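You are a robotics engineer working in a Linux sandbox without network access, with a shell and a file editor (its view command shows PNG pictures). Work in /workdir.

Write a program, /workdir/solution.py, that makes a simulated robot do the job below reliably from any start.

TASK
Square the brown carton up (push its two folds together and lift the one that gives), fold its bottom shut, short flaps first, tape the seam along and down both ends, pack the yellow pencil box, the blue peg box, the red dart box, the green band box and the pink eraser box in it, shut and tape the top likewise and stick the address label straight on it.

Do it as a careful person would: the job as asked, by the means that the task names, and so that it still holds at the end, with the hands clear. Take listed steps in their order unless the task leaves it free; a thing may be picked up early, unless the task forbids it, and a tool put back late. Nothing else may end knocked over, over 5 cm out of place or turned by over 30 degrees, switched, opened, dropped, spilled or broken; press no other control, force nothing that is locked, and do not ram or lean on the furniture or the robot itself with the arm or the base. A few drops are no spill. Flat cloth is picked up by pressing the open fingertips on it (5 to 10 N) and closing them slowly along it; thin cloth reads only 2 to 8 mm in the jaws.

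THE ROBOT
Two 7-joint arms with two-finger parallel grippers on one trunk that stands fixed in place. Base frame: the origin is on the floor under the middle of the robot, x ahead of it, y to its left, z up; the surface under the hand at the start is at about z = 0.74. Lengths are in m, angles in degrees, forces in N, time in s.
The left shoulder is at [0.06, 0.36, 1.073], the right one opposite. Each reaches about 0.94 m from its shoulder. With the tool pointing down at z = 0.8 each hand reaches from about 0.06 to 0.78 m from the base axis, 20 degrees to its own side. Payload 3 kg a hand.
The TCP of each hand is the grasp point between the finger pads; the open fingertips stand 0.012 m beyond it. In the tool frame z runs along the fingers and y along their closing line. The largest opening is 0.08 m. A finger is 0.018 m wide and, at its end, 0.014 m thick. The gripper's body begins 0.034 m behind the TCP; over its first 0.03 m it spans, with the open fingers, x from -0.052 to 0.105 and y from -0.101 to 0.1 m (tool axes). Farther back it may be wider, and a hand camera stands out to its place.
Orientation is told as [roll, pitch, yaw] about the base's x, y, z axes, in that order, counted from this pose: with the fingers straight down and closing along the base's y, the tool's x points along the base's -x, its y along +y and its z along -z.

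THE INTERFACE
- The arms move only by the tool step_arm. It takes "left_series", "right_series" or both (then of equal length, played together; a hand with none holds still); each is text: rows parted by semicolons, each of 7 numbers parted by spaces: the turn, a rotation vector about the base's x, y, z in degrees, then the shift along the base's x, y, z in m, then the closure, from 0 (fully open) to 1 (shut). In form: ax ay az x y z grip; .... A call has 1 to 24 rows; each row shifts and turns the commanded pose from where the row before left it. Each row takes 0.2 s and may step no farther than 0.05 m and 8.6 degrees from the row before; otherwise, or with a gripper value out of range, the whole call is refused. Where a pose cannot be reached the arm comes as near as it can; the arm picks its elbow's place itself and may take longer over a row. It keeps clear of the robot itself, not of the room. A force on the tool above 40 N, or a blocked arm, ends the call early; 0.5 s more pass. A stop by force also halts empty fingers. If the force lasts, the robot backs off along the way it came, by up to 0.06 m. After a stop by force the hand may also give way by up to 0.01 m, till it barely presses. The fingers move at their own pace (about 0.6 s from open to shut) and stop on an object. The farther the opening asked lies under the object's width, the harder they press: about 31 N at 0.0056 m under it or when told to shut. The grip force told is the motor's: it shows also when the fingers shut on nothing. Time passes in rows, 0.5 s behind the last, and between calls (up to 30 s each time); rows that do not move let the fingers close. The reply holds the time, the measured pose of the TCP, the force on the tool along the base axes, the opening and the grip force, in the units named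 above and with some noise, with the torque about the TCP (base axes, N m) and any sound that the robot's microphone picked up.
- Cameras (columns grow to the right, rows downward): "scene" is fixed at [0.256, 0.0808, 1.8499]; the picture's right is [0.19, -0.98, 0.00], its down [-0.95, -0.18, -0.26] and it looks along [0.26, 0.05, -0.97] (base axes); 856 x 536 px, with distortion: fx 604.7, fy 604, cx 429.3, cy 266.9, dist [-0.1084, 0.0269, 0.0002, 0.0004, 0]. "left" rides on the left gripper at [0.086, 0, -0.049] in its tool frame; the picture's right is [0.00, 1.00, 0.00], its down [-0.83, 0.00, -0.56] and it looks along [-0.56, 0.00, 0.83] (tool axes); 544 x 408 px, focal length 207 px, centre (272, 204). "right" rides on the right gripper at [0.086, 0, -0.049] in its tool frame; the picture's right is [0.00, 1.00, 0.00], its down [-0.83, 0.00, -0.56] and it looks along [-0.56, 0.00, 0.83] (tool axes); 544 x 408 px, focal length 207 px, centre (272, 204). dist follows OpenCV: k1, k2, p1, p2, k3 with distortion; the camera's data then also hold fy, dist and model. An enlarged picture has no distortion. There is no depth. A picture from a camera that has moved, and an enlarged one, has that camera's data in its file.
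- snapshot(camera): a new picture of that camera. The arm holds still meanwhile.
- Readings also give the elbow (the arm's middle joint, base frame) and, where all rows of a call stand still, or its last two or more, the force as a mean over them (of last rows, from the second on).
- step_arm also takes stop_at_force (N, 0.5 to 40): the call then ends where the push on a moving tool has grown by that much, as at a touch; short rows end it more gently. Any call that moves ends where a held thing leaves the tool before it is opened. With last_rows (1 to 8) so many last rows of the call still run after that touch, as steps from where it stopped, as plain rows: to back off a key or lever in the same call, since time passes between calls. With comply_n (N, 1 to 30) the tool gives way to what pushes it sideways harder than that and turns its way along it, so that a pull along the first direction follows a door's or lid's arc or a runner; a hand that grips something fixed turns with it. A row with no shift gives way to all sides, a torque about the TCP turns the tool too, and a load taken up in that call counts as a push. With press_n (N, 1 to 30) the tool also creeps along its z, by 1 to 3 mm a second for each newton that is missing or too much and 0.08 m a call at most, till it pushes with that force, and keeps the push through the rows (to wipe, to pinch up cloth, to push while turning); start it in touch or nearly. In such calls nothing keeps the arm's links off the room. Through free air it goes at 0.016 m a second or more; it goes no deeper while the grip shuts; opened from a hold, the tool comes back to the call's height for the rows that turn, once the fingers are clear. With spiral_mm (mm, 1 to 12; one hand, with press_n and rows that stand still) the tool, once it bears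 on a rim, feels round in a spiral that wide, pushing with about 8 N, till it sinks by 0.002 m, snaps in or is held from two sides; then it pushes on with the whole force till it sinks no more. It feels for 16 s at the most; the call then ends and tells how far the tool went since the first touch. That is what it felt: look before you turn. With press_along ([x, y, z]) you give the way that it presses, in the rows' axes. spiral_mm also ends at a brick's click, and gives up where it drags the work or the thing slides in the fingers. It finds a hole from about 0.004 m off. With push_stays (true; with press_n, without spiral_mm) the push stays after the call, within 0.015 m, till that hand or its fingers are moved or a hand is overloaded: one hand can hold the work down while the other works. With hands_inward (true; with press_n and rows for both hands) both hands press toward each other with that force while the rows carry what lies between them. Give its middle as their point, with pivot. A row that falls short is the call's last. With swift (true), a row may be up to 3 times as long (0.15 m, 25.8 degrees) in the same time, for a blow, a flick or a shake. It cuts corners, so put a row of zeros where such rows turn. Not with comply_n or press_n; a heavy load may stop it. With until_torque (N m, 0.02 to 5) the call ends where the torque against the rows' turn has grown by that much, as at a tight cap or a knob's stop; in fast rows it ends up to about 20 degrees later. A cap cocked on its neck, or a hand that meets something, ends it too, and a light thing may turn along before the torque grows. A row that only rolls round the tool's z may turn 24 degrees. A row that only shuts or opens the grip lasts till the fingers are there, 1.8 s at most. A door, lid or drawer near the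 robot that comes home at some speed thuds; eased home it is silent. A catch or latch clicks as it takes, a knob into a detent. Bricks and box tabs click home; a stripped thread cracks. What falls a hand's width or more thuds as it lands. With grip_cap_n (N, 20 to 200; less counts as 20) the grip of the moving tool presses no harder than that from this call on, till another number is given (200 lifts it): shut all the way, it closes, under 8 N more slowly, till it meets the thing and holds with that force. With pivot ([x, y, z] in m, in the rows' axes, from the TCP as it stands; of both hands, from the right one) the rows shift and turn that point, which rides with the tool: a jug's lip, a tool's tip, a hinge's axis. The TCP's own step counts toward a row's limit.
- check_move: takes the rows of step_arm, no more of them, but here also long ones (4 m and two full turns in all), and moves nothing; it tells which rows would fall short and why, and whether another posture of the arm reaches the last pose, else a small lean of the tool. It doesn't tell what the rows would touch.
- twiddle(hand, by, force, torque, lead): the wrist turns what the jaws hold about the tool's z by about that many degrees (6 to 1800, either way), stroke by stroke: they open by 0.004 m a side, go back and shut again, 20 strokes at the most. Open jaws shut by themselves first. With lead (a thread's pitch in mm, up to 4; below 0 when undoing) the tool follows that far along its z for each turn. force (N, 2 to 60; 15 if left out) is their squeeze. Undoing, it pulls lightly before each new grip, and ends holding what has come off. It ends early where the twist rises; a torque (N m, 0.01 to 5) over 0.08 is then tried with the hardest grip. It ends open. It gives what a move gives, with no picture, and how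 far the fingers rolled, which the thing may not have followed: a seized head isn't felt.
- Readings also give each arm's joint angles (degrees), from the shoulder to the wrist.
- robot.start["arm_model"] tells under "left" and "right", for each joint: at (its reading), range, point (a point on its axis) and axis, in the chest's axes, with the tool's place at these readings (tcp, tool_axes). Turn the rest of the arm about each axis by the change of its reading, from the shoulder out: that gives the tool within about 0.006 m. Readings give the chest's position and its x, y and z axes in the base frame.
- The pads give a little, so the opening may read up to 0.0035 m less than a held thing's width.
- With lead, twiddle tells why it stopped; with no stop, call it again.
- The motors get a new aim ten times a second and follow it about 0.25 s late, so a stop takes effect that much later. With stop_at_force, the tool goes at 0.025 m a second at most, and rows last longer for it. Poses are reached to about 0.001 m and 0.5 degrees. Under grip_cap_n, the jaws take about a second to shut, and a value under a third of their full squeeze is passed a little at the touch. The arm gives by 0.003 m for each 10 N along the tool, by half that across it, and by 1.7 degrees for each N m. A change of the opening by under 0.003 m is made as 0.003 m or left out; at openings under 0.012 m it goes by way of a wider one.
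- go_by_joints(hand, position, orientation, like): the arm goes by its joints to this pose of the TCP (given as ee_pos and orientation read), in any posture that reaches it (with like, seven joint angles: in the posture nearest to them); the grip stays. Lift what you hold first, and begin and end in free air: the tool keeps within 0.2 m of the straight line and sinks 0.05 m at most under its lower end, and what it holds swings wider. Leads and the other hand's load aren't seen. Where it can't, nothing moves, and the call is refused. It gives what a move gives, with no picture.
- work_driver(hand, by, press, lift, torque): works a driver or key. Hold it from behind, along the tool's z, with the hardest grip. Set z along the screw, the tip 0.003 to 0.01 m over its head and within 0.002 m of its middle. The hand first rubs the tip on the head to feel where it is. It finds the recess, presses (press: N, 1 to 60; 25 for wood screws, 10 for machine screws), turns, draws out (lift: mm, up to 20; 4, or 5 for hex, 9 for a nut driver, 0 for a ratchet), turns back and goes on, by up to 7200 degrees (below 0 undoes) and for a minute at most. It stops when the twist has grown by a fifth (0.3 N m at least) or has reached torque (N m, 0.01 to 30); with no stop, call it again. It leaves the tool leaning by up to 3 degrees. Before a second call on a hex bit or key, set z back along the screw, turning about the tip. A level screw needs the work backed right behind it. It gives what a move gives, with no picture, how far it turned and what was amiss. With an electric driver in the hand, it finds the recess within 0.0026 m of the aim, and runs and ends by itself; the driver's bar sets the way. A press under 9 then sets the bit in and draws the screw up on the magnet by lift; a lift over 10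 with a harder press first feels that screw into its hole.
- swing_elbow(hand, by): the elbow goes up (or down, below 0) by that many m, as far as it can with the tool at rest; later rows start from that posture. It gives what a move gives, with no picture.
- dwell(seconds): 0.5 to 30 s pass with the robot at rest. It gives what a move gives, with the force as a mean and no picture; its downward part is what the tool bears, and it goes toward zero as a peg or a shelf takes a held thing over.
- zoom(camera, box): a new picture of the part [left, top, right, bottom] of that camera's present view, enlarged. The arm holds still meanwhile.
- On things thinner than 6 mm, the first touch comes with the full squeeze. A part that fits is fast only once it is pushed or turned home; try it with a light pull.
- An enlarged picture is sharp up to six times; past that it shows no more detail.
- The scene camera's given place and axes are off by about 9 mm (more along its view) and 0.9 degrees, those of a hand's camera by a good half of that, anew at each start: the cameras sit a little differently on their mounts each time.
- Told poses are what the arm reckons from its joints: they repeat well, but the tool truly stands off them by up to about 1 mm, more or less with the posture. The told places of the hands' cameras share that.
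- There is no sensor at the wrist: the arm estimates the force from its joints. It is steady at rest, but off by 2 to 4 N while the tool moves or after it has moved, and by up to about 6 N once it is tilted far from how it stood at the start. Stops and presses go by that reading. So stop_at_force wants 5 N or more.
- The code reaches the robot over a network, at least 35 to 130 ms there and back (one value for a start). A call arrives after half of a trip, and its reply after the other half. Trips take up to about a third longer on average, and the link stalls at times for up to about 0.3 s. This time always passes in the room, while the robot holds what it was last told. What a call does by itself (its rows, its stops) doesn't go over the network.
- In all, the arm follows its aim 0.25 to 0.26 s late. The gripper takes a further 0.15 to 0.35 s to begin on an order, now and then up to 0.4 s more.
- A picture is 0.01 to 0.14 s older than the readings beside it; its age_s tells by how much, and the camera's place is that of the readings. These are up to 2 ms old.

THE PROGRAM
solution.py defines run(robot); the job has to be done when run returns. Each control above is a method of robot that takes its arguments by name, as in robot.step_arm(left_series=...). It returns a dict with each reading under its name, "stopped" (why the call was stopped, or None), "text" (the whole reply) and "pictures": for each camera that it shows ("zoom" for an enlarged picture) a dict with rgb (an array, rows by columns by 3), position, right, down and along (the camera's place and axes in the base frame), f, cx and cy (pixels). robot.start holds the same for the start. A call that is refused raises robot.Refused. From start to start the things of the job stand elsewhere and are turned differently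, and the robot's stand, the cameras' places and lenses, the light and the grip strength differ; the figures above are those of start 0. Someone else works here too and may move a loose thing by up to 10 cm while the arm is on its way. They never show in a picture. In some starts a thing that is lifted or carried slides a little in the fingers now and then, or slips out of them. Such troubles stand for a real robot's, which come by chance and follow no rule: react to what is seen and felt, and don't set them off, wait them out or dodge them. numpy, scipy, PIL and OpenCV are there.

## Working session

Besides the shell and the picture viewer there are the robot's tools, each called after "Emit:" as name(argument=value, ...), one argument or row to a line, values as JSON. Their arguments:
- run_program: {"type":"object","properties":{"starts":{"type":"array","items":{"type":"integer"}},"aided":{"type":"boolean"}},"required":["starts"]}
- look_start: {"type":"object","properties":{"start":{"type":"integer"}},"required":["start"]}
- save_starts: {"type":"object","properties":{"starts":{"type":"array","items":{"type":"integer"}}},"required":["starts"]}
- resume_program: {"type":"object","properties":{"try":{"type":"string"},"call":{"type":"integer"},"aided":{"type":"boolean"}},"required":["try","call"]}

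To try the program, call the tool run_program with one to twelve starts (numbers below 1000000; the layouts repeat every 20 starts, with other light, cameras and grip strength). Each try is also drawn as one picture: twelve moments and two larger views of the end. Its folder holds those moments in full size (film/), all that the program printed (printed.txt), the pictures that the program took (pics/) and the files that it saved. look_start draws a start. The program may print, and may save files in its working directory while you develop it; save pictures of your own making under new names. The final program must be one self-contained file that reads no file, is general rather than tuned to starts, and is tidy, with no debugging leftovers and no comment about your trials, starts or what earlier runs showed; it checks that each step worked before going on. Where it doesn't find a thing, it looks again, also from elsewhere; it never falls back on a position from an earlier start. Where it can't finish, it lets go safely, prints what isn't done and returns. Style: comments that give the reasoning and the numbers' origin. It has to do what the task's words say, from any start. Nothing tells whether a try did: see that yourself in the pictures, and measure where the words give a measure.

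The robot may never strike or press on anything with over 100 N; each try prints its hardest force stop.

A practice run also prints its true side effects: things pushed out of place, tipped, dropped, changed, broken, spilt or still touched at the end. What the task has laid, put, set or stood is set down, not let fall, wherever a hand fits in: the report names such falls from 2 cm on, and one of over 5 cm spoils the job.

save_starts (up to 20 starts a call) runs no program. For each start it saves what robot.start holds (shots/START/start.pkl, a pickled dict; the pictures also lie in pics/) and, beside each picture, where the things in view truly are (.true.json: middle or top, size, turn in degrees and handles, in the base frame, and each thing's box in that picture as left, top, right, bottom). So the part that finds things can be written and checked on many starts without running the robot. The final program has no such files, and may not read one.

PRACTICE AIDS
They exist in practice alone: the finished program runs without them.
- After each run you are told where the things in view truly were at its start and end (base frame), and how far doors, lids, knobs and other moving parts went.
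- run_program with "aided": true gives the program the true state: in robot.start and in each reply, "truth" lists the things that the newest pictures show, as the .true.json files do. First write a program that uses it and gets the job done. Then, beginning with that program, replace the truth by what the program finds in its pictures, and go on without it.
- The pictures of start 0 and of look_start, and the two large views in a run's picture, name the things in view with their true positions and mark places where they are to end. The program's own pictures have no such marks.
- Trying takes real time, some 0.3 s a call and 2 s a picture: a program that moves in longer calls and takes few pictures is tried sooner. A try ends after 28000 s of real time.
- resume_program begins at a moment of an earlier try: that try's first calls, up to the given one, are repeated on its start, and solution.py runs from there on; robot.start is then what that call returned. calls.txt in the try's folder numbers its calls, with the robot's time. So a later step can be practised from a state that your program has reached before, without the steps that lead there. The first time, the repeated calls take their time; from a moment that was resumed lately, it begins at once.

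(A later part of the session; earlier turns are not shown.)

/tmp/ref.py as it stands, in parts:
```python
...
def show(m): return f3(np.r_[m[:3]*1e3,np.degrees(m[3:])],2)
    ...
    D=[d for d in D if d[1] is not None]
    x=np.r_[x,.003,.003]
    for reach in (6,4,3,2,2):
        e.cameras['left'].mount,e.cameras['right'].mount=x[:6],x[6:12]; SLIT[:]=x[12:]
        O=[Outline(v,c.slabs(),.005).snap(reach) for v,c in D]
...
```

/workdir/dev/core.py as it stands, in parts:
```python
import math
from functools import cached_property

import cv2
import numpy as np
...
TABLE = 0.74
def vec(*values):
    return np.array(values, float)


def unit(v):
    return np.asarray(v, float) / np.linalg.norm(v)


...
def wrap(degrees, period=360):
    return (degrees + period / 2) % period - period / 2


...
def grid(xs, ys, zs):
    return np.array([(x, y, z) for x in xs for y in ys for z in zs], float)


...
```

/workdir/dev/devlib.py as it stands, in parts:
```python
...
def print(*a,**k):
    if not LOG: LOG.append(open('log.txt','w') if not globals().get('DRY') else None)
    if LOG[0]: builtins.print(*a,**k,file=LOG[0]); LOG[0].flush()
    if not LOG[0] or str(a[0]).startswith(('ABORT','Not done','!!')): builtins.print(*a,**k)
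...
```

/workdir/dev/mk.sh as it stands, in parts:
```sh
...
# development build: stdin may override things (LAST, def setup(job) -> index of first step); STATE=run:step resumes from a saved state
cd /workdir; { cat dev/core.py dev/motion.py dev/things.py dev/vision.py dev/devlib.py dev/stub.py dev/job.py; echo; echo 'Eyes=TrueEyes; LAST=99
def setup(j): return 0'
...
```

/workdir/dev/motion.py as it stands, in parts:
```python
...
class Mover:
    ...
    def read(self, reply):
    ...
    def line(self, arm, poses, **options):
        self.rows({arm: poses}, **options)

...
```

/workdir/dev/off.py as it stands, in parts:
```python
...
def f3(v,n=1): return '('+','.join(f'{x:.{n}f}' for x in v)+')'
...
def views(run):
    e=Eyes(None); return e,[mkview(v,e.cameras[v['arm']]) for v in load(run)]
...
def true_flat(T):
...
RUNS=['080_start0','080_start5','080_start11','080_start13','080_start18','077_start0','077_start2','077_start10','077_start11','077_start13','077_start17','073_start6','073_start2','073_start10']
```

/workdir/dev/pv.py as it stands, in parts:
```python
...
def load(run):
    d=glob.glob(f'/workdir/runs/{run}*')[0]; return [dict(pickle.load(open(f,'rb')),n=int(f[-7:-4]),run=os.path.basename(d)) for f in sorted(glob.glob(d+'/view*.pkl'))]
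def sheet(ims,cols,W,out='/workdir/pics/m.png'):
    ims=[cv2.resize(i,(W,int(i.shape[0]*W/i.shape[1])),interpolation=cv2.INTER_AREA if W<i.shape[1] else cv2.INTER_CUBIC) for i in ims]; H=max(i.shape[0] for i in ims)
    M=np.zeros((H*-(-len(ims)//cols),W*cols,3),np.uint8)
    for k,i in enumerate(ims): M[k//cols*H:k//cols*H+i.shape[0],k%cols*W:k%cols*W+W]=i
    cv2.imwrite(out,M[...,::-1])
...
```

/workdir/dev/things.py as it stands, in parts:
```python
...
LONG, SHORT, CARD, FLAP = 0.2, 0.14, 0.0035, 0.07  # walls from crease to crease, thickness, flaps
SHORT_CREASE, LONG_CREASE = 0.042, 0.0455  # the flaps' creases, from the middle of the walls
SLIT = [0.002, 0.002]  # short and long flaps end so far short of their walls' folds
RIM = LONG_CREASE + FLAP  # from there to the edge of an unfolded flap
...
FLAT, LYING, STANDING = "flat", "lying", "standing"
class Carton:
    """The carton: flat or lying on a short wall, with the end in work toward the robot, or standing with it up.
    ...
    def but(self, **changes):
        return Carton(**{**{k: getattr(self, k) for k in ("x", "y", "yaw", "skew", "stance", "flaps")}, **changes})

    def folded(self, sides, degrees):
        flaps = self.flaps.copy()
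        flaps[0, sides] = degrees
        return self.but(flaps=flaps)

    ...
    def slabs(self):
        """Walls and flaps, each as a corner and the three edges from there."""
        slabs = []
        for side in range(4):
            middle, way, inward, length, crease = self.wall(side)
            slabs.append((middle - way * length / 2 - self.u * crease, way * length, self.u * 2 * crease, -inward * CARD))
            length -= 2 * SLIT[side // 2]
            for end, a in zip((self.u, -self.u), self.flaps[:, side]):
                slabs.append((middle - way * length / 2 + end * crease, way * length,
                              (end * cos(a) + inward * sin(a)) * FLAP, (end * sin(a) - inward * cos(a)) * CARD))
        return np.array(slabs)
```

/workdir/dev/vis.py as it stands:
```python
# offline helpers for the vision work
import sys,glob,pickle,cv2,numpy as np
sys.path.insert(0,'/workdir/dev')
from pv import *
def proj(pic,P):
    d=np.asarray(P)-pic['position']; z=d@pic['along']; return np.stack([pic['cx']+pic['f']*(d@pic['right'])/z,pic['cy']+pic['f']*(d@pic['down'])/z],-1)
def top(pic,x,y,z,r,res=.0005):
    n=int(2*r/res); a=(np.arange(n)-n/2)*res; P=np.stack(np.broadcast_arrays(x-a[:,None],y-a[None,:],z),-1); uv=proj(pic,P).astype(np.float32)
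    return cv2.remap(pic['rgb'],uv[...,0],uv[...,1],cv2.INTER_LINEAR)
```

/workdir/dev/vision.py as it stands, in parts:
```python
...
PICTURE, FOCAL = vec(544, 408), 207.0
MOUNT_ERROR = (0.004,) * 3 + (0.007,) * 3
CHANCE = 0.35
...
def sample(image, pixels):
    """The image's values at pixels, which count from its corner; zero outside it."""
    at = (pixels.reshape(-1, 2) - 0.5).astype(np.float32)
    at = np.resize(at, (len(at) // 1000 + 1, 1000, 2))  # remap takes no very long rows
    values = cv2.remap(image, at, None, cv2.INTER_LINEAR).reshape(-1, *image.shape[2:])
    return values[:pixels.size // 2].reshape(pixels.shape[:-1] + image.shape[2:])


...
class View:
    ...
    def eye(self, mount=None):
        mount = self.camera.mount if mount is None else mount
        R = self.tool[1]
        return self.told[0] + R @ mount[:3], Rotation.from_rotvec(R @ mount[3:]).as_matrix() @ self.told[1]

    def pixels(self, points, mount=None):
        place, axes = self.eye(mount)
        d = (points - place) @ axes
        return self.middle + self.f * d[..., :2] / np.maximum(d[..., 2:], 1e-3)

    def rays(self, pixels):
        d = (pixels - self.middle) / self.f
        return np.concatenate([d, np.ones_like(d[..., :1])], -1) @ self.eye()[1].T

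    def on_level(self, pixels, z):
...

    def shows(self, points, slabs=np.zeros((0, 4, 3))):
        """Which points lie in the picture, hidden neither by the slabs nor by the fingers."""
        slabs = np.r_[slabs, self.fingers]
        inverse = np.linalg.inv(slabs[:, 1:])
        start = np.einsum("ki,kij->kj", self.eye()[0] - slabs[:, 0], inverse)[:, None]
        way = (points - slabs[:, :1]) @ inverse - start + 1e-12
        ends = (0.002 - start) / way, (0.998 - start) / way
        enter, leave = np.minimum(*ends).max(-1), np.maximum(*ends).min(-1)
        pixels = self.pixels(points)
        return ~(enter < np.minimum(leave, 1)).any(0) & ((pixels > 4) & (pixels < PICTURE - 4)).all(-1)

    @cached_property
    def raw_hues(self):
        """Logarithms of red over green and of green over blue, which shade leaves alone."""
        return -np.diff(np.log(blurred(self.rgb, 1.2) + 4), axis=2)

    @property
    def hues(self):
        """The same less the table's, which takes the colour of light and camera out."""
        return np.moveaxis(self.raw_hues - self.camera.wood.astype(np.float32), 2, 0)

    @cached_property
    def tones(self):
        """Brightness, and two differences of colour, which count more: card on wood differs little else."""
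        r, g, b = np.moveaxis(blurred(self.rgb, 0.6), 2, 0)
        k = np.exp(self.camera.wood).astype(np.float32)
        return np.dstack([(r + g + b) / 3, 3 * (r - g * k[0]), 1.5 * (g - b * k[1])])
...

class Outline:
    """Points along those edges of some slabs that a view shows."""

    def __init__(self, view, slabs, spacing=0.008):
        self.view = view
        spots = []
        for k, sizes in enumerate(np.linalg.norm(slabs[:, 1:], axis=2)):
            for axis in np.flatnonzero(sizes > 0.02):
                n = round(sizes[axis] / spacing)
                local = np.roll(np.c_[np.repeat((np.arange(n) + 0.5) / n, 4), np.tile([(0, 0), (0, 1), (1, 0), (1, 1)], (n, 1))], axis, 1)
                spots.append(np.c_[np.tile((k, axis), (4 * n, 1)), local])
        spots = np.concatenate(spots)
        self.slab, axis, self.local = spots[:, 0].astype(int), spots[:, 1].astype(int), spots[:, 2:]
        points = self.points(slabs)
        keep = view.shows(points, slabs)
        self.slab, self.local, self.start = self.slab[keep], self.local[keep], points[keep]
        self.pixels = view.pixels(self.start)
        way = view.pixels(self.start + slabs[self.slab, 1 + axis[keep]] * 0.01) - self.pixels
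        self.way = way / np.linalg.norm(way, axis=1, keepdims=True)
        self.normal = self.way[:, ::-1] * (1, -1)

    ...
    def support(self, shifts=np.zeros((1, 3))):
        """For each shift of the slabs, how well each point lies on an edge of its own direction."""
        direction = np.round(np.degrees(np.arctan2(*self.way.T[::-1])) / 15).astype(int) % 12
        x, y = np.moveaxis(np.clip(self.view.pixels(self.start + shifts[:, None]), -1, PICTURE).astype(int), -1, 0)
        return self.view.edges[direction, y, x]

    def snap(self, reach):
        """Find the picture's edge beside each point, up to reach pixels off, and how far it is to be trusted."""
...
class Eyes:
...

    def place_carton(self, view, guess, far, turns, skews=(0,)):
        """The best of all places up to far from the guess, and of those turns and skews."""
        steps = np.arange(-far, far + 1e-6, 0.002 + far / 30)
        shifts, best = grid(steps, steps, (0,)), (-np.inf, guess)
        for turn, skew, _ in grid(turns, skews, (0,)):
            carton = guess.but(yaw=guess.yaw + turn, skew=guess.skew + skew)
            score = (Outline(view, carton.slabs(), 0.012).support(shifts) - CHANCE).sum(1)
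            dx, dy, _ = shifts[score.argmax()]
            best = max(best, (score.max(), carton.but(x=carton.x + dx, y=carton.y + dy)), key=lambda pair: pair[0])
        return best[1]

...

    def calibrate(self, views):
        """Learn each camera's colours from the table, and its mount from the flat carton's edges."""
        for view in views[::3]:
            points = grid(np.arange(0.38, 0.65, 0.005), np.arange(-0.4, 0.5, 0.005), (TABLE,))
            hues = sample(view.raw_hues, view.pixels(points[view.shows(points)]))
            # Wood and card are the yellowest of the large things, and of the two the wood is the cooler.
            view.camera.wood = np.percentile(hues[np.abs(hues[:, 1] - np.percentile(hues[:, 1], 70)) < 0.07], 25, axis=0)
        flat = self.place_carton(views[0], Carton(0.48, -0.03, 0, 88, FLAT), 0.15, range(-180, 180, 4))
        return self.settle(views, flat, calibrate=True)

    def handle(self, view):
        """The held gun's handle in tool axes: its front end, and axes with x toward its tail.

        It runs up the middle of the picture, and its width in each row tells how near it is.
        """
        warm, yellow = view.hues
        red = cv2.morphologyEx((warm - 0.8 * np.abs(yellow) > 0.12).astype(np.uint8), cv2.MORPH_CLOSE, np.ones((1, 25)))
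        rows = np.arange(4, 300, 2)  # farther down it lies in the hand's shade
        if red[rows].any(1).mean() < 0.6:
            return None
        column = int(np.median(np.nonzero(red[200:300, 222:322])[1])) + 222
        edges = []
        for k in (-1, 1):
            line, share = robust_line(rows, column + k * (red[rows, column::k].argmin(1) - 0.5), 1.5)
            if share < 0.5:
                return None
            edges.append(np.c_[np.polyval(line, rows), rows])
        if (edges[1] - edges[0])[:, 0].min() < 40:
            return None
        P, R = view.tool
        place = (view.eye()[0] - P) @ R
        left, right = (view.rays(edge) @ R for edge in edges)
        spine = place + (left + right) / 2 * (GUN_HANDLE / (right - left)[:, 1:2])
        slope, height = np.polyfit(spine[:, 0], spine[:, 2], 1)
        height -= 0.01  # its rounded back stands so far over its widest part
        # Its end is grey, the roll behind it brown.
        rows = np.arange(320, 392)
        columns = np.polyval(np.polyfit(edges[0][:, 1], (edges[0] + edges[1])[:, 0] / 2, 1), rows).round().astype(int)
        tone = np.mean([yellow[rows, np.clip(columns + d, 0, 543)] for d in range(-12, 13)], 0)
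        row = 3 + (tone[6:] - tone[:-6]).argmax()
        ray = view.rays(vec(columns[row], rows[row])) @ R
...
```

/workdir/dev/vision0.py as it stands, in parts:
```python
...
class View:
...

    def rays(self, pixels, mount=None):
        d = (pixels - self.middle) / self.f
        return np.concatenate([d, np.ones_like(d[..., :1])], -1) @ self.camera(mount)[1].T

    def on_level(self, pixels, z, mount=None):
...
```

```bash
cd /workdir; python3 - <<'E'
t=open('dev/things.py').read()
t=t.replace("SLIT = [0.002, 0.002]  # short and long flaps end so far short of their walls' folds","SLIT = 0.003  # the flaps end so far short of their walls' folds").replace('SLIT[side // 2]','SLIT')
open('dev/things.py','w').write(t)
c=open('dev/core.py').read()
if 'combinations' not in c: open('dev/core.py','w').write(c.replace('from functools import cached_property\n','from functools import cached_property\nfrom itertools import combinations\n',1))
t=open('dev/vision.py').read()
t=t.replace('''    def rays(self, pixels):
        d = (pixels - self.middle) / self.f
        return np.concatenate([d, np.ones_like(d[..., :1])], -1) @ self.eye()[1].T
''','''    def rays(self, pixels, mount=None):
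        d = (pixels - self.middle) / self.f
        return np.concatenate([d, np.ones_like(d[..., :1])], -1) @ self.eye(mount)[1].T
''')
t=t.replace('''    @cached_property
    def raw_hues''','''    @cached_property
    def features(self):
        grey = cv2.resize(self.rgb.mean(2).astype(np.uint8), None, fx=2, fy=2, interpolation=cv2.INTER_CUBIC)
        spots, traits = cv2.SIFT_create(contrastThreshold=0.015, enable_precise_upscale=True).detectAndCompute(grey, None)
        return (np.array([spot.pt for spot in spots]) + 0.5) / 2, np.sqrt(traits / traits.sum(1, keepdims=True))

    @cached_property
    def raw_hues''')
t=t.replace('''class Outline:''','''class Pair:
    """Spots that two views both show. The two rays to each must meet, which tells about the mounts."""

    def __init__(self, a, b):
        self.views = (a, b)
        found = [m for m, rival in cv2.BFMatcher().knnMatch(a.features[1], b.features[1], 2) if m.distance < 0.8 * rival.distance]
        self.spots = np.array([a.features[0][[m.queryIdx for m in found]], b.features[0][[m.trainIdx for m in found]]])
        moved = np.linalg.norm(self.spots[0] - self.spots[1], axis=1) > 25  # spots on the fingers stay put
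        self.spots = self.spots[:, moved & (np.abs(self.misses({})) < 14)]

    def misses(self, mounts):
        a, b = (view.eye(mounts.get(view.camera))[0] for view in self.views)
        rays = [view.rays(spots, mounts.get(view.camera)) for view, spots in zip(self.views, self.spots)]
        rays /= np.linalg.norm(rays, axis=2, keepdims=True)
        planes = np.cross(unit(b - a), rays)
        return FOCAL * (planes[0] * rays[1]).sum(1) / np.sqrt((planes ** 2).sum((0, 2)))


class Outline:''')
a=t.index('    def place_carton('); b=t.index('    def handle(')
t=t[:a]+'''    def calibrate(self, views):
        """Learn each camera's colours from the table, and its mount from matching spots and the flat carton."""
        for view in views[::len(views) // 2]:
            points = grid(np.arange(0.38, 0.65, 0.005), np.arange(-0.4, 0.5, 0.005), (TABLE,))
            hues = sample(view.raw_hues, view.pixels(points[view.shows(points)]))
            # Wood and card are the yellowest of the large things, and of the two the wood is the cooler.
            view.camera.wood = np.percentile(hues[np.abs(hues[:, 1] - np.percentile(hues[:, 1], 70)) < 0.07], 25, axis=0)
        pairs, flat = [Pair(a, b) for a, b in combinations(views, 2)], Carton(0.48, -0.03, 0, 88, FLAT)
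        self.settle([], flat, (12, 4, 1.5), pairs)
        flat = self.place(views[0], flat, 0.15, range(-180, 180, 4))
        flat = self.settle(views[:1], flat, (5, 3))
        return self.settle(views, flat, (4, 3, 2, 2), pairs)

    def place(self, view, guess, far, turns, skews=(0,)):
        """The carton's best fit among the places up to far from the guess, and those turns and skews."""
        step = 0.002 + far / 30
        steps = step * np.arange(-round(far / step), round(far / step) + 1)
        shifts, fits = grid(steps, steps, (0,)), []
        for turn, skew, _ in grid(turns, skews, (0,)):
            carton = guess.but(yaw=wrap(guess.yaw + turn), skew=guess.skew + skew)
            score = (Outline(view, carton.slabs(), 0.012).support(shifts) - CHANCE).sum(1)
            dx, dy, _ = shifts[score.argmax()]
            fits.append((score.max(), carton.but(x=carton.x + dx, y=carton.y + dy)))
        return max(fits, key=lambda fit: fit[0])[1]

    def settle(self, views, carton, reaches, pairs=()):
        """Bring the carton's edges onto those in the views; given pairs, adjust the cameras' mounts with it."""
        cameras = list(self.cameras.values()) if pairs else []
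        x = vec(carton.x, carton.y, carton.yaw, carton.skew, *carton.flaps[0], *np.ravel([c.mount for c in cameras]))
        # How far each number may be off; that counts only where the edges say little.
        loose = vec(0.01, 0.01, 5, *(0.01 if carton.stance == FLAT else 3,) * 5, *MOUNT_ERROR * len(cameras))
        usual = x * (np.arange(len(x)) < 8)

        def model(x):
            return carton.but(x=x[0], y=x[1], yaw=x[2], skew=x[3], flaps=[x[4:8], carton.flaps[1]])

        def misses(x):
            mounts, slabs = dict(zip(cameras, x[8:].reshape(-1, 6))), model(x).slabs()
            return np.concatenate([outline.misses(slabs, mounts.get(outline.view.camera)) for outline in outlines]
                                  + [pair.misses(mounts) for pair in pairs] + [0.3 * (x - usual) / loose])

        for reach in reaches:
            outlines = [Outline(view, model(x).slabs(), 0.005).snap(reach) for view in views]
            x = least_squares(misses, x, loss="cauchy", f_scale=reach / 4, x_scale=loose, max_nfev=15).x
            for camera, mount in zip(cameras, x[8:].reshape(-1, 6)):
                camera.mount = mount
        return model(x)

    def carton(self, view, guess):
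        """The carton near the guess, or else wherever it has been pushed to."""
        def score(carton):
            return (Outline(view, carton.slabs()).support() - CHANCE).sum()

        skews = (0,) if guess.stance == FLAT or guess.flaps.max() > 80 else range(-16, 17, 4)
        for wide in (False, True):
            carton = self.place(view, guess, 0.13, range(-60, 61, 5), skews[::2]) if wide else guess
            carton = self.place(view, carton, 0.02, range(-8, 9, 2), skews)
            if guess.stance == STANDING:
                for side in (3, 2, 1, 0):
                    other = max((carton.folded(side, a) for a in np.arange(-6, 95, 3)), key=score)
                    if score(other) > score(carton) + 3:
                        carton = other
                carton = self.place(view, carton, 0.004, (-1, 0, 1), (-2, 0, 2))
            carton = self.settle([view], carton, (4, 3, 2))
            carton.quality = Outline(view, carton.slabs()).support().mean()
            if carton.quality > 0.4:
                return carton

'''+t[b:]
t=t.replace("MOUNT_ERROR = (0.004,) * 3","MOUNT_ERROR = (0.005,) * 3")
open('dev/vision.py','w').write(t)
E
cat > dev/tcal.py <<'E'
exec(open('/workdir/dev/off.py').read())
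REF=pickle.load(open('/workdir/dev/ref.pkl','rb')); CAL={}
for r in RUNS:
    e,V=views(r); t=time.time(); c=e.calibrate(V[:6]); T=true_flat({**V[0].rec['truth'],**V[3].rec['truth']})
    x=np.r_[e.cameras['left'].mount,e.cameras['right'].mount]; d=(x-REF[r][0][:12]).reshape(2,6); CAL[r]={k:vars(v) for k,v in e.cameras.items()}
    print(r,f'{time.time()-t:.1f}s','d',f3(((c.x-T.x)*1e3,(c.y-T.y)*1e3,wrap(c.yaw-T.yaw))),*[f3(np.r_[k[:3]*1e3,np.degrees(k[3:])],1) for k in d],f3([Outline(v,c.slabs()).support().mean() for v in V[:6]],2),flush=True)
pickle.dump(CAL,open('/workdir/dev/cal.pkl','wb'))
E
cat >> dev/off.py <<'E'
def calviews(run):
    e,V=views(run); C=pickle.load(open('/workdir/dev/cal.pkl','rb'))[run]
    for k in C: vars(e.cameras[k]).update(C[k])
    return e,V
E
python3 dev/tcal.py
```

```text
080_start0 17.8s d (-2.8,-0.7,-0.1) (-0.9,-1.5,1.5,0.0,-0.0,-0.1) (-0.8,0.5,4.1,0.0,-0.3,-0.2) (0.59,0.65,0.67,0.62,0.52,0.58)
080_start5 15.9s d (-2.5,-0.2,-0.1) (0.4,1.4,-1.1,0.1,0.0,0.1) (0.9,0.2,-0.6,0.0,-0.1,0.1) (0.59,0.56,0.59,0.61,0.62,0.59)
080_start11 14.1s d (-2.0,-2.4,-0.1) (-1.5,1.2,-1.9,0.2,-0.0,-0.2) (1.9,2.7,-3.1,0.3,-0.1,0.1) (0.62,0.62,0.60,0.54,0.62,0.51)
080_start13 14.8s d (-1.6,0.7,0.2) (1.0,-0.3,-2.5,-0.0,-0.0,-0.2) (0.2,0.6,-1.3,0.0,-0.0,-0.0) (0.65,0.62,0.59,0.67,0.70,0.62)
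080_start18 17.6s d (-2.1,1.7,0.0) (0.9,2.6,1.4,0.3,-0.1,0.1) (1.4,0.6,-0.8,0.1,0.0,0.0) (0.60,0.61,0.63,0.66,0.63,0.57)
077_start0 15.5s d (-2.9,-0.6,-0.0) (-0.9,-2.1,1.8,-0.1,-0.0,-0.2) (-1.3,0.7,3.1,0.0,-0.2,-0.3) (0.59,0.65,0.67,0.62,0.52,0.58)
077_start2 20.6s d (-1.2,-1.2,-0.4) (0.3,0.0,-0.8,0.0,-0.1,0.1) (-0.2,-4.8,-1.3,-0.4,0.1,0.1) (0.66,0.64,0.62,0.66,0.63,0.65)
077_start10 18.6s d (-1.9,0.1,0.3) (0.8,0.4,-0.4,0.0,-0.1,-0.1) (0.1,-1.1,0.1,-0.1,-0.0,-0.0) (0.62,0.65,0.60,0.61,0.63,0.58)
077_start11 12.7s d (-2.1,-2.8,-0.0) (-1.9,0.7,-0.7,0.2,-0.0,-0.2) (0.7,-0.1,-1.7,0.1,-0.1,-0.1) (0.63,0.61,0.60,0.54,0.62,0.52)
077_start13 17.4s d (-1.5,0.6,0.3) (1.0,-0.3,-4.1,0.0,0.1,-0.2) (0.8,-0.9,0.0,-0.1,-0.2,-0.2) (0.64,0.62,0.58,0.66,0.70,0.60)
077_start17 20.2s d (1.5,-1.2,0.2) (-1.9,1.4,-0.3,0.2,-0.1,0.0) (2.6,0.7,0.7,0.1,-0.5,-0.1) (0.60,0.59,0.57,0.63,0.73,0.57)
073_start6 23.1s d (-2.6,1.6,-0.2) (1.6,1.6,-0.2,0.0,-0.1,0.4) (2.6,4.0,0.3,0.2,-0.3,0.1) (0.66,0.67,0.61,0.64,0.57,0.57)
073_start2 26.7s d (-1.3,-1.1,-0.4) (-0.0,0.4,-0.5,0.1,-0.1,0.1) (1.8,0.7,-0.8,0.0,-0.1,0.4) (0.66,0.64,0.62,0.66,0.63,0.65)
073_start10 19.3s d (-2.1,0.1,0.3) (0.3,1.1,-0.2,0.1,-0.0,-0.0) (0.2,-1.7,0.1,-0.2,-0.0,-0.1) (0.62,0.64,0.60,0.61,0.63,0.59)
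```

```bash
cd /workdir; python3 - <<'E'
exec(open('/workdir/dev/off.py').read())
REF=pickle.load(open('/workdir/dev/ref.pkl','rb'))
ims=[]
for r,n in (('080_start0',1),('080_start0',7)):
    e,V=calviews(r); e.cameras['left'].mount,e.cameras['right'].mount=REF[r][0][:6],REF[r][0][6:12]
    v=V[n-1]; c=true_flat(v.rec['truth']); k=8 if n==1 else 4
    o=Outline(v,c.slabs(),.008).snap(3)
    im=cv2.resize(np.clip((v.rgb-50)*1.8,0,255).astype(np.uint8),None,fx=k,fy=k,interpolation=cv2.INTER_CUBIC)
    for p,q,t in zip(o.pixels,o.found,o.trust):
        cv2.circle(im,tuple((p*k-.5).round().astype(int).tolist()),2,(255,0,0),-1)
        if t>.5: cv2.circle(im,tuple((q*k-.5).round().astype(int).tolist()),2,(0,0,255),-1)
    lo,hi=(o.pixels.min(0)*k-30).astype(int),(o.pixels.max(0)*k+30).astype(int); ims.append(im[lo[1]:hi[1],lo[0]:hi[0]])
sheet(ims,1,1400)
E
```

```text
(no output)
```

View /workdir/pics/m.png

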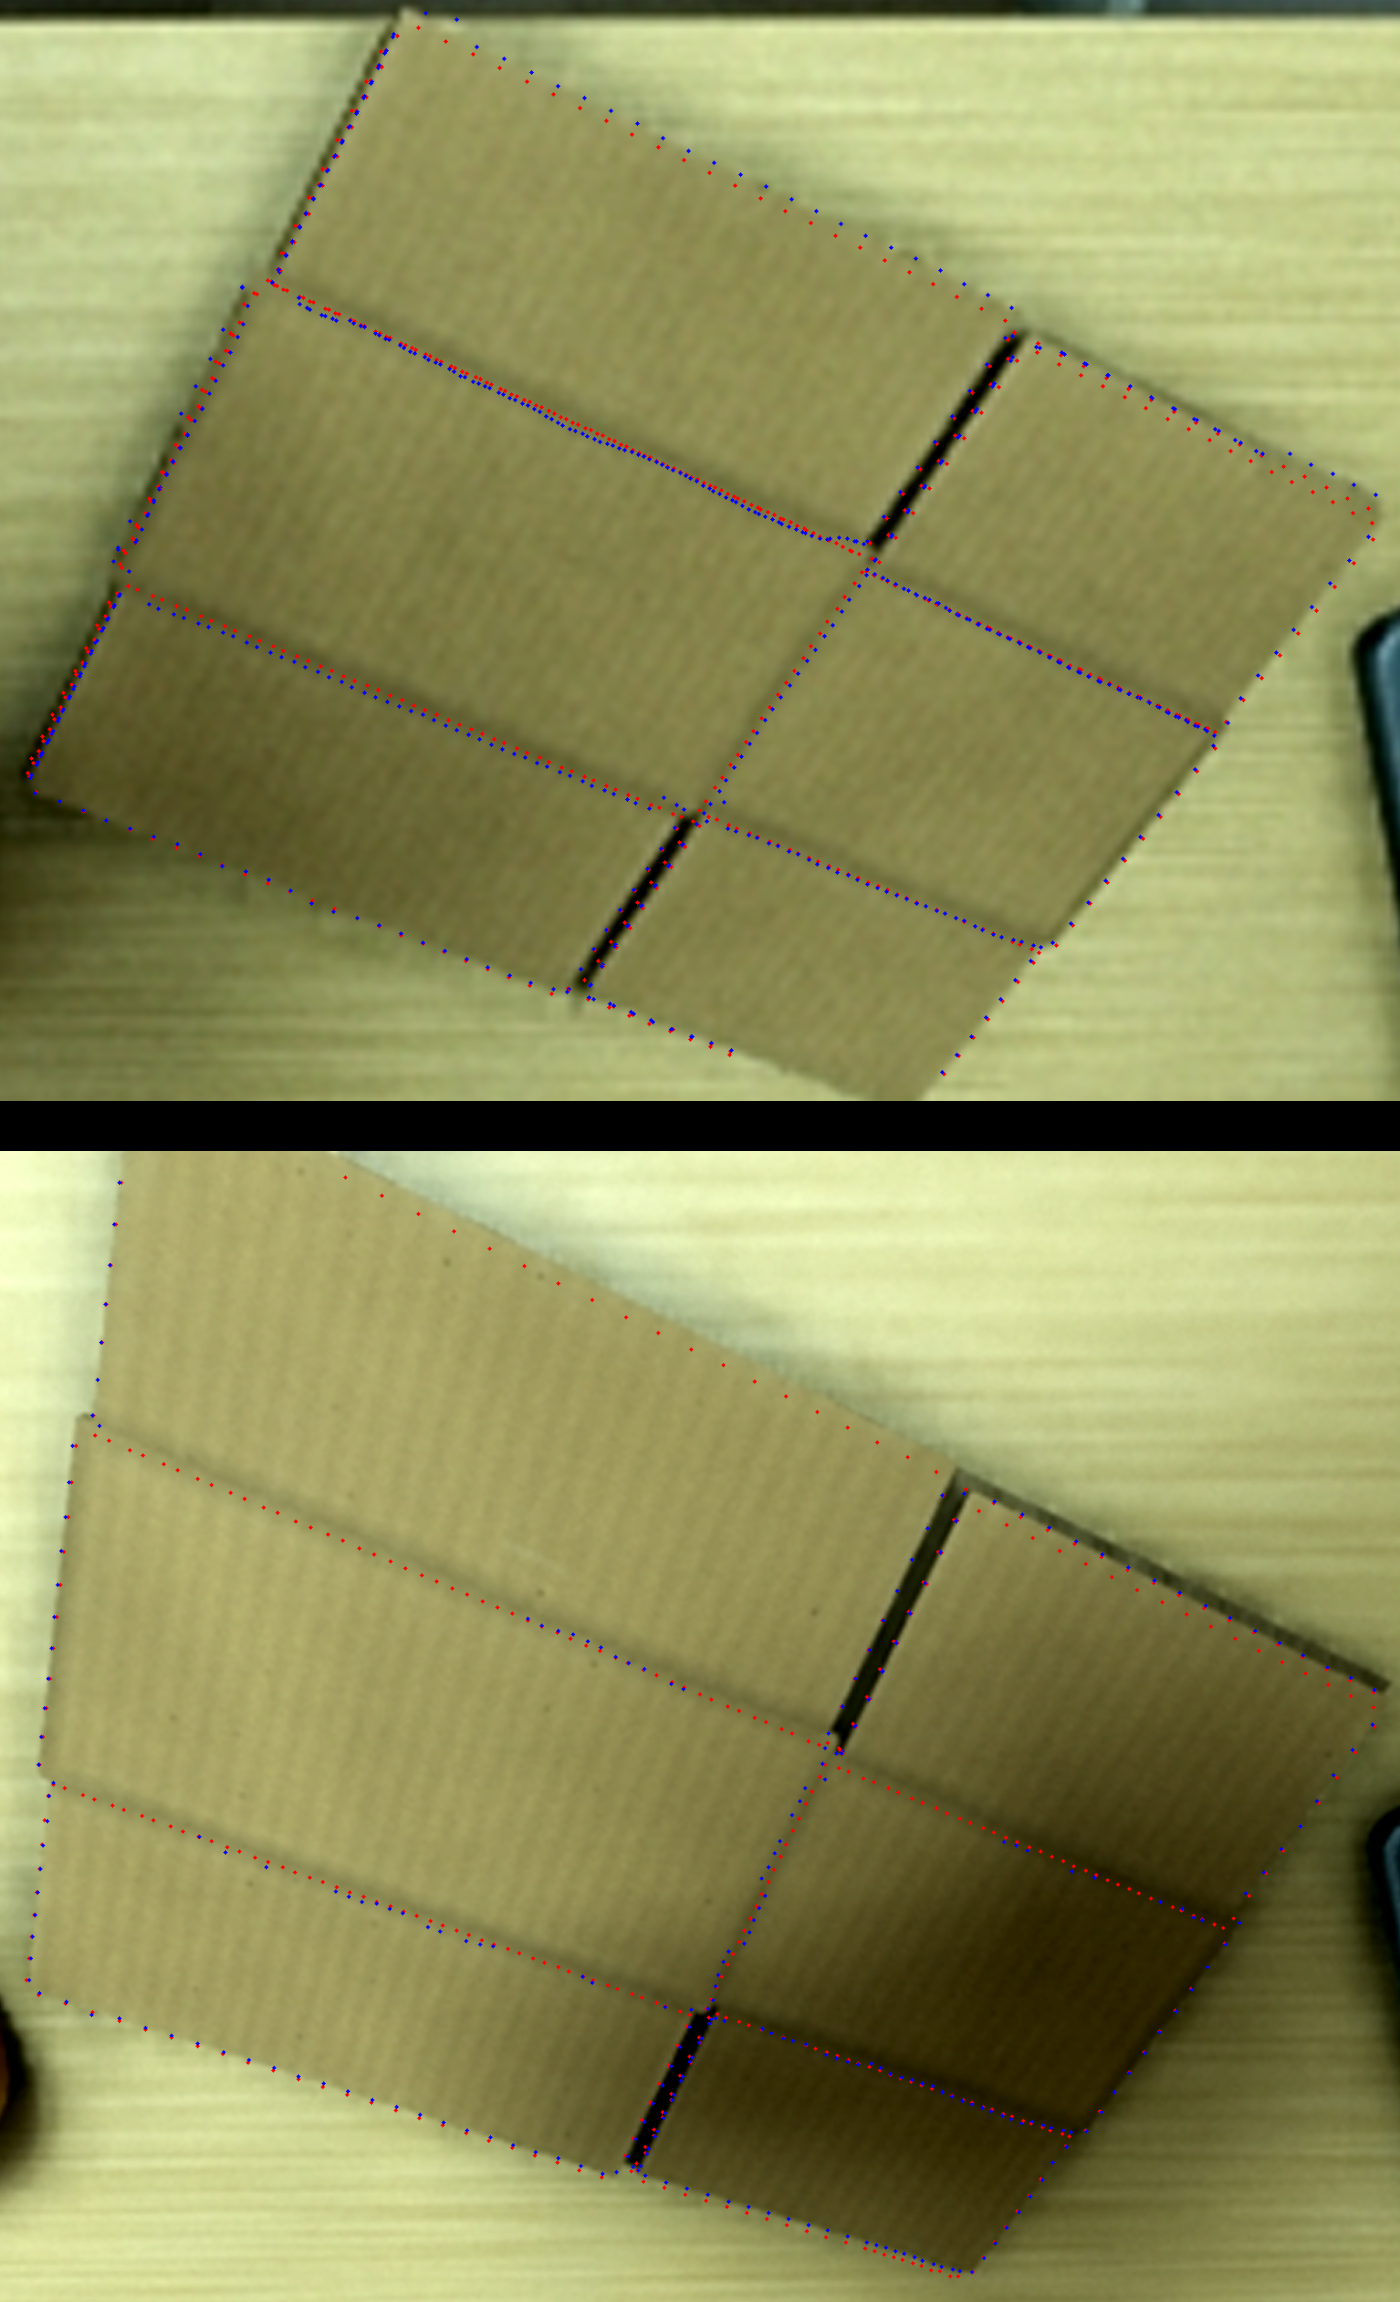

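```bash
cd /workdir; python3 - <<'E'
t=open('dev/vision.py').read()
a=t.index('    def shows('); b=t.index('    @cached_property\n    def features')
t=t[:a]+'''    def cast(self, points, slabs):
        """How far before each point its ray enters one of the slabs (-1 m if it meets none), and that face's normal."""
        place, inverse = self.eye()[0], np.linalg.inv(slabs[:, 1:])
        start = np.einsum("ki,kij->kj", place - slabs[:, 0], inverse)[:, None]
        way = (points - slabs[:, :1]) @ inverse - start + 1e-12
        ends = (0.001 - start) / way, (0.999 - start) / way
        entries, leave = np.minimum(*ends), np.maximum(*ends).min(-1)
        enter = entries.max(-1)
        before = np.where(enter < leave, (1 - enter) * np.linalg.norm(points - place, axis=1), -1)
        first = before.argmax(0), np.arange(len(points))
        normals = inverse[first[0], :, entries[first].argmax(1)]
        return before[first], normals / np.linalg.norm(normals, axis=1, keepdims=True)

    def shows(self, points, slabs=np.zeros((0, 4, 3))):
        """Which points lie in the picture, hidden neither by the slabs nor by the fingers."""
        pixels = self.pixels(points)
        return (self.cast(points, np.r_[slabs, self.fingers])[0] < 1e-4) & ((pixels > 4) & (pixels < PICTURE - 4)).all(-1)

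'''+t[b:]
t=t.replace('''        keep = view.shows(points, slabs)
        self.slab, self.local, self.start = self.slab[keep], self.local[keep], points[keep]
''','''        keep = np.flatnonzero(view.shows(points, slabs))
        # Only a step in depth or a sharp bend makes an edge; an unbent crease is just a soft line.
        aside = np.cross(points - view.eye()[0], slabs[self.slab, 1 + axis])[keep]
        aside *= 0.0003 / np.linalg.norm(aside, axis=1, keepdims=True)
        (a, m), (b, n) = (view.cast(points[keep] + k * aside, slabs) for k in (1, -1))
        keep = keep[(np.abs(a - b) > 0.003) | (np.abs((m * n).sum(1)) < 0.8)]
        self.slab, self.local, self.start = self.slab[keep], self.local[keep], points[keep]
''')
open('dev/vision.py','w').write(t)
s=open('/tmp/ref.py').read().replace("x=np.r_[x,.003,.003]","x=np.r_[x,.003,.07]").replace("SLIT[:]=x[12:]","globals().update(SLIT=x[12],FLAP=x[13])")
open('/tmp/ref.py','w').write(s)
E
python3 /tmp/ref.py | cut -c1-150; python3 dev/tcal.py
```

```text
080_start0 31 (-2.71,1.27,-1.98,-0.21,0.12,0.67) (1.19,-5.47,-12.32,-0.72,0.46,0.17) (3.0,70.5) sift-ref (-0.4,-2.2,0.1,0.2,1.0,0.4)
080_start5 31 (-7.82,-8.61,-2.68,-0.43,-0.28,-0.27) (2.79,0.78,6.66,-0.16,-0.08,0.41) (3.2,70.1) sift-ref (0.7,2.2,1.2,0.1,1.0,0.0)
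080_start11 19 (4.39,-3.89,-1.72,0.20,0.17,-0.33) (0.85,-3.20,-2.24,-0.02,-0.58,0.25) (2.8,71.5) sift-ref (-0.2,1.0,0.8,-0.4,1.5,-0.2)
080_start13 17 (-3.11,-3.37,4.11,-0.25,0.08,-0.10) (-1.42,4.68,1.67,0.63,-0.01,0.10) (3.2,70.8) sift-ref (0.1,0.3,-1.7,1.5,-0.2,-2.2)
080_start18 16 (-1.97,-1.89,4.64,-0.67,-0.80,-0.32) (-4.89,-1.21,9.81,-0.71,0.06,0.23) (3.0,70.7) sift-ref (0.2,1.6,-1.1,-0.8,2.0,-3.1)
077_start0 17 (-2.58,0.37,-2.28,-0.32,0.01,0.80) (1.99,-5.02,-12.17,-0.66,0.33,0.11) (2.9,71.9) sift-ref (-0.2,-1.9,1.3,-0.6,0.4,1.0)
077_start2 15 (7.53,-1.46,3.17,0.22,-0.00,0.40) (-0.74,-2.64,10.26,0.06,-0.14,0.18) (2.9,71.3) sift-ref (1.1,-0.6,-1.7,-2.7,0.0,-1.1)
077_start10 28 (-2.92,-0.81,-4.14,-0.00,0.10,0.10) (-3.45,-1.10,1.27,0.43,-0.09,-0.23) (3.2,70.5) sift-ref (0.7,2.0,0.1,0.3,-0.4,-0.1)
077_start11 16 (4.83,-4.03,-1.84,0.21,0.11,-0.33) (1.10,-3.09,-2.50,-0.00,-0.62,0.22) (2.8,71.7) sift-ref (-0.7,2.3,1.2,0.4,2.3,1.2)
077_start13 16 (-3.89,-3.14,3.69,-0.21,0.24,-0.09) (-2.10,5.11,1.17,0.68,0.07,0.04) (3.2,70.7) sift-ref (1.4,0.7,-2.4,2.0,-0.7,-2.9)
077_start17 30 (-3.66,-2.10,-5.07,-0.29,0.10,0.02) (2.25,4.65,-2.46,-0.10,-0.14,0.51) (3.3,70.5) sift-ref (-0.8,0.2,-0.0,-0.1,1.0,-2.8)
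073_start6 28 (-3.09,-4.70,4.94,0.16,0.74,-0.14) (-1.25,-1.28,-1.38,-0.34,0.20,-0.04) (3.3,70.4) sift-ref (0.5,-1.9,-0.7,0.2,-0.3,-0.4)
073_start2 28 (6.98,-2.64,3.59,0.14,0.09,0.35) (-3.73,-4.44,11.49,-0.10,-0.05,-0.03) (2.9,70.8) sift-ref (-0.8,0.3,0.0,-0.1,1.1,-0.3)
073_start10 20 (-2.62,-0.91,-4.05,-0.06,0.07,0.15) (-3.16,-0.91,1.18,0.45,-0.09,-0.19) (3.0,70.6) sift-ref (0.9,1.7,2.1,0.1,-0.3,1.7)
080_start0 14.4s d (-1.4,-1.0,0.3) (-0.2,-2.3,1.4,-0.1,-0.2,-0.1) (-0.2,0.5,1.7,0.1,-0.2,-0.4) (0.79,0.78,0.80,0.79,0.80,0.78)
080_start5 12.8s d (0.5,0.3,-0.1) (0.5,1.8,2.3,0.2,-0.2,0.1) (0.2,0.9,1.1,0.1,-0.1,0.1) (0.75,0.78,0.76,0.79,0.84,0.80)
080_start11 12.5s d (0.3,-1.2,-0.2) (-1.0,-0.5,2.3,0.0,-0.2,0.2) (-1.2,0.9,0.9,0.1,0.1,0.3) (0.79,0.76,0.78,0.76,0.84,0.73)
080_start13 16.6s d (-0.3,0.2,0.3) (0.8,0.9,1.5,0.1,-0.1,-0.1) (-0.1,-1.0,0.7,-0.1,-0.0,-0.2) (0.79,0.77,0.80,0.81,0.87,0.81)
080_start18 14.2s d (0.4,0.6,-0.2) (1.0,1.6,2.1,0.2,-0.3,0.1) (0.1,2.0,0.2,0.2,-0.0,0.1) (0.80,0.82,0.78,0.81,0.85,0.79)
077_start0 14.8s d (-1.4,-0.8,0.3) (-0.1,-1.4,2.0,-0.0,-0.1,-0.3) (-0.9,0.4,1.5,0.1,-0.0,-0.4) (0.79,0.78,0.79,0.79,0.80,0.77)
077_start2 19.7s d (-0.2,-1.6,-0.0) (-0.9,-0.6,2.8,-0.0,-0.1,-0.0) (-2.7,-0.9,2.5,-0.1,0.0,-0.1) (0.80,0.80,0.81,0.82,0.83,0.83)
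077_start10 15.9s d (0.7,-0.6,0.2) (1.2,2.4,2.4,0.3,-0.3,0.0) (0.1,-0.3,1.4,-0.0,-0.1,-0.1) (0.77,0.80,0.75,0.77,0.83,0.75)
077_start11 13.9s d (0.3,-1.3,-0.1) (-1.7,-1.3,2.1,-0.0,-0.0,0.1) (-0.9,0.7,2.0,0.0,-0.0,0.2) (0.77,0.76,0.78,0.75,0.84,0.73)
077_start13 15.2s d (0.0,0.1,0.3) (1.6,1.5,1.7,0.2,-0.2,-0.0) (0.6,-1.0,0.9,-0.1,-0.1,-0.2) (0.78,0.78,0.80,0.81,0.87,0.81)
077_start17 19.5s d (-0.1,-1.6,0.0) (-0.7,0.6,2.4,0.1,-0.3,0.1) (0.4,2.1,-0.8,0.3,0.0,0.1) (0.78,0.77,0.76,0.81,0.88,0.77)
073_start6 16.2s d (-0.4,1.9,0.2) (1.0,-1.0,1.7,-0.1,-0.1,-0.2) (0.8,0.9,1.7,0.1,-0.2,-0.2) (0.82,0.84,0.82,0.79,0.82,0.78)
073_start2 23.7s d (-0.3,-1.6,-0.0) (-1.0,0.6,2.2,0.1,-0.1,0.0) (0.3,1.0,1.7,0.1,-0.1,0.1) (0.80,0.81,0.81,0.82,0.83,0.82)
073_start10 21.7s d (0.8,-0.6,0.2) (0.9,2.5,2.5,0.4,-0.3,-0.0) (-0.3,-0.4,1.6,-0.0,-0.1,-0.1) (0.78,0.79,0.76,0.78,0.86,0.76)
```

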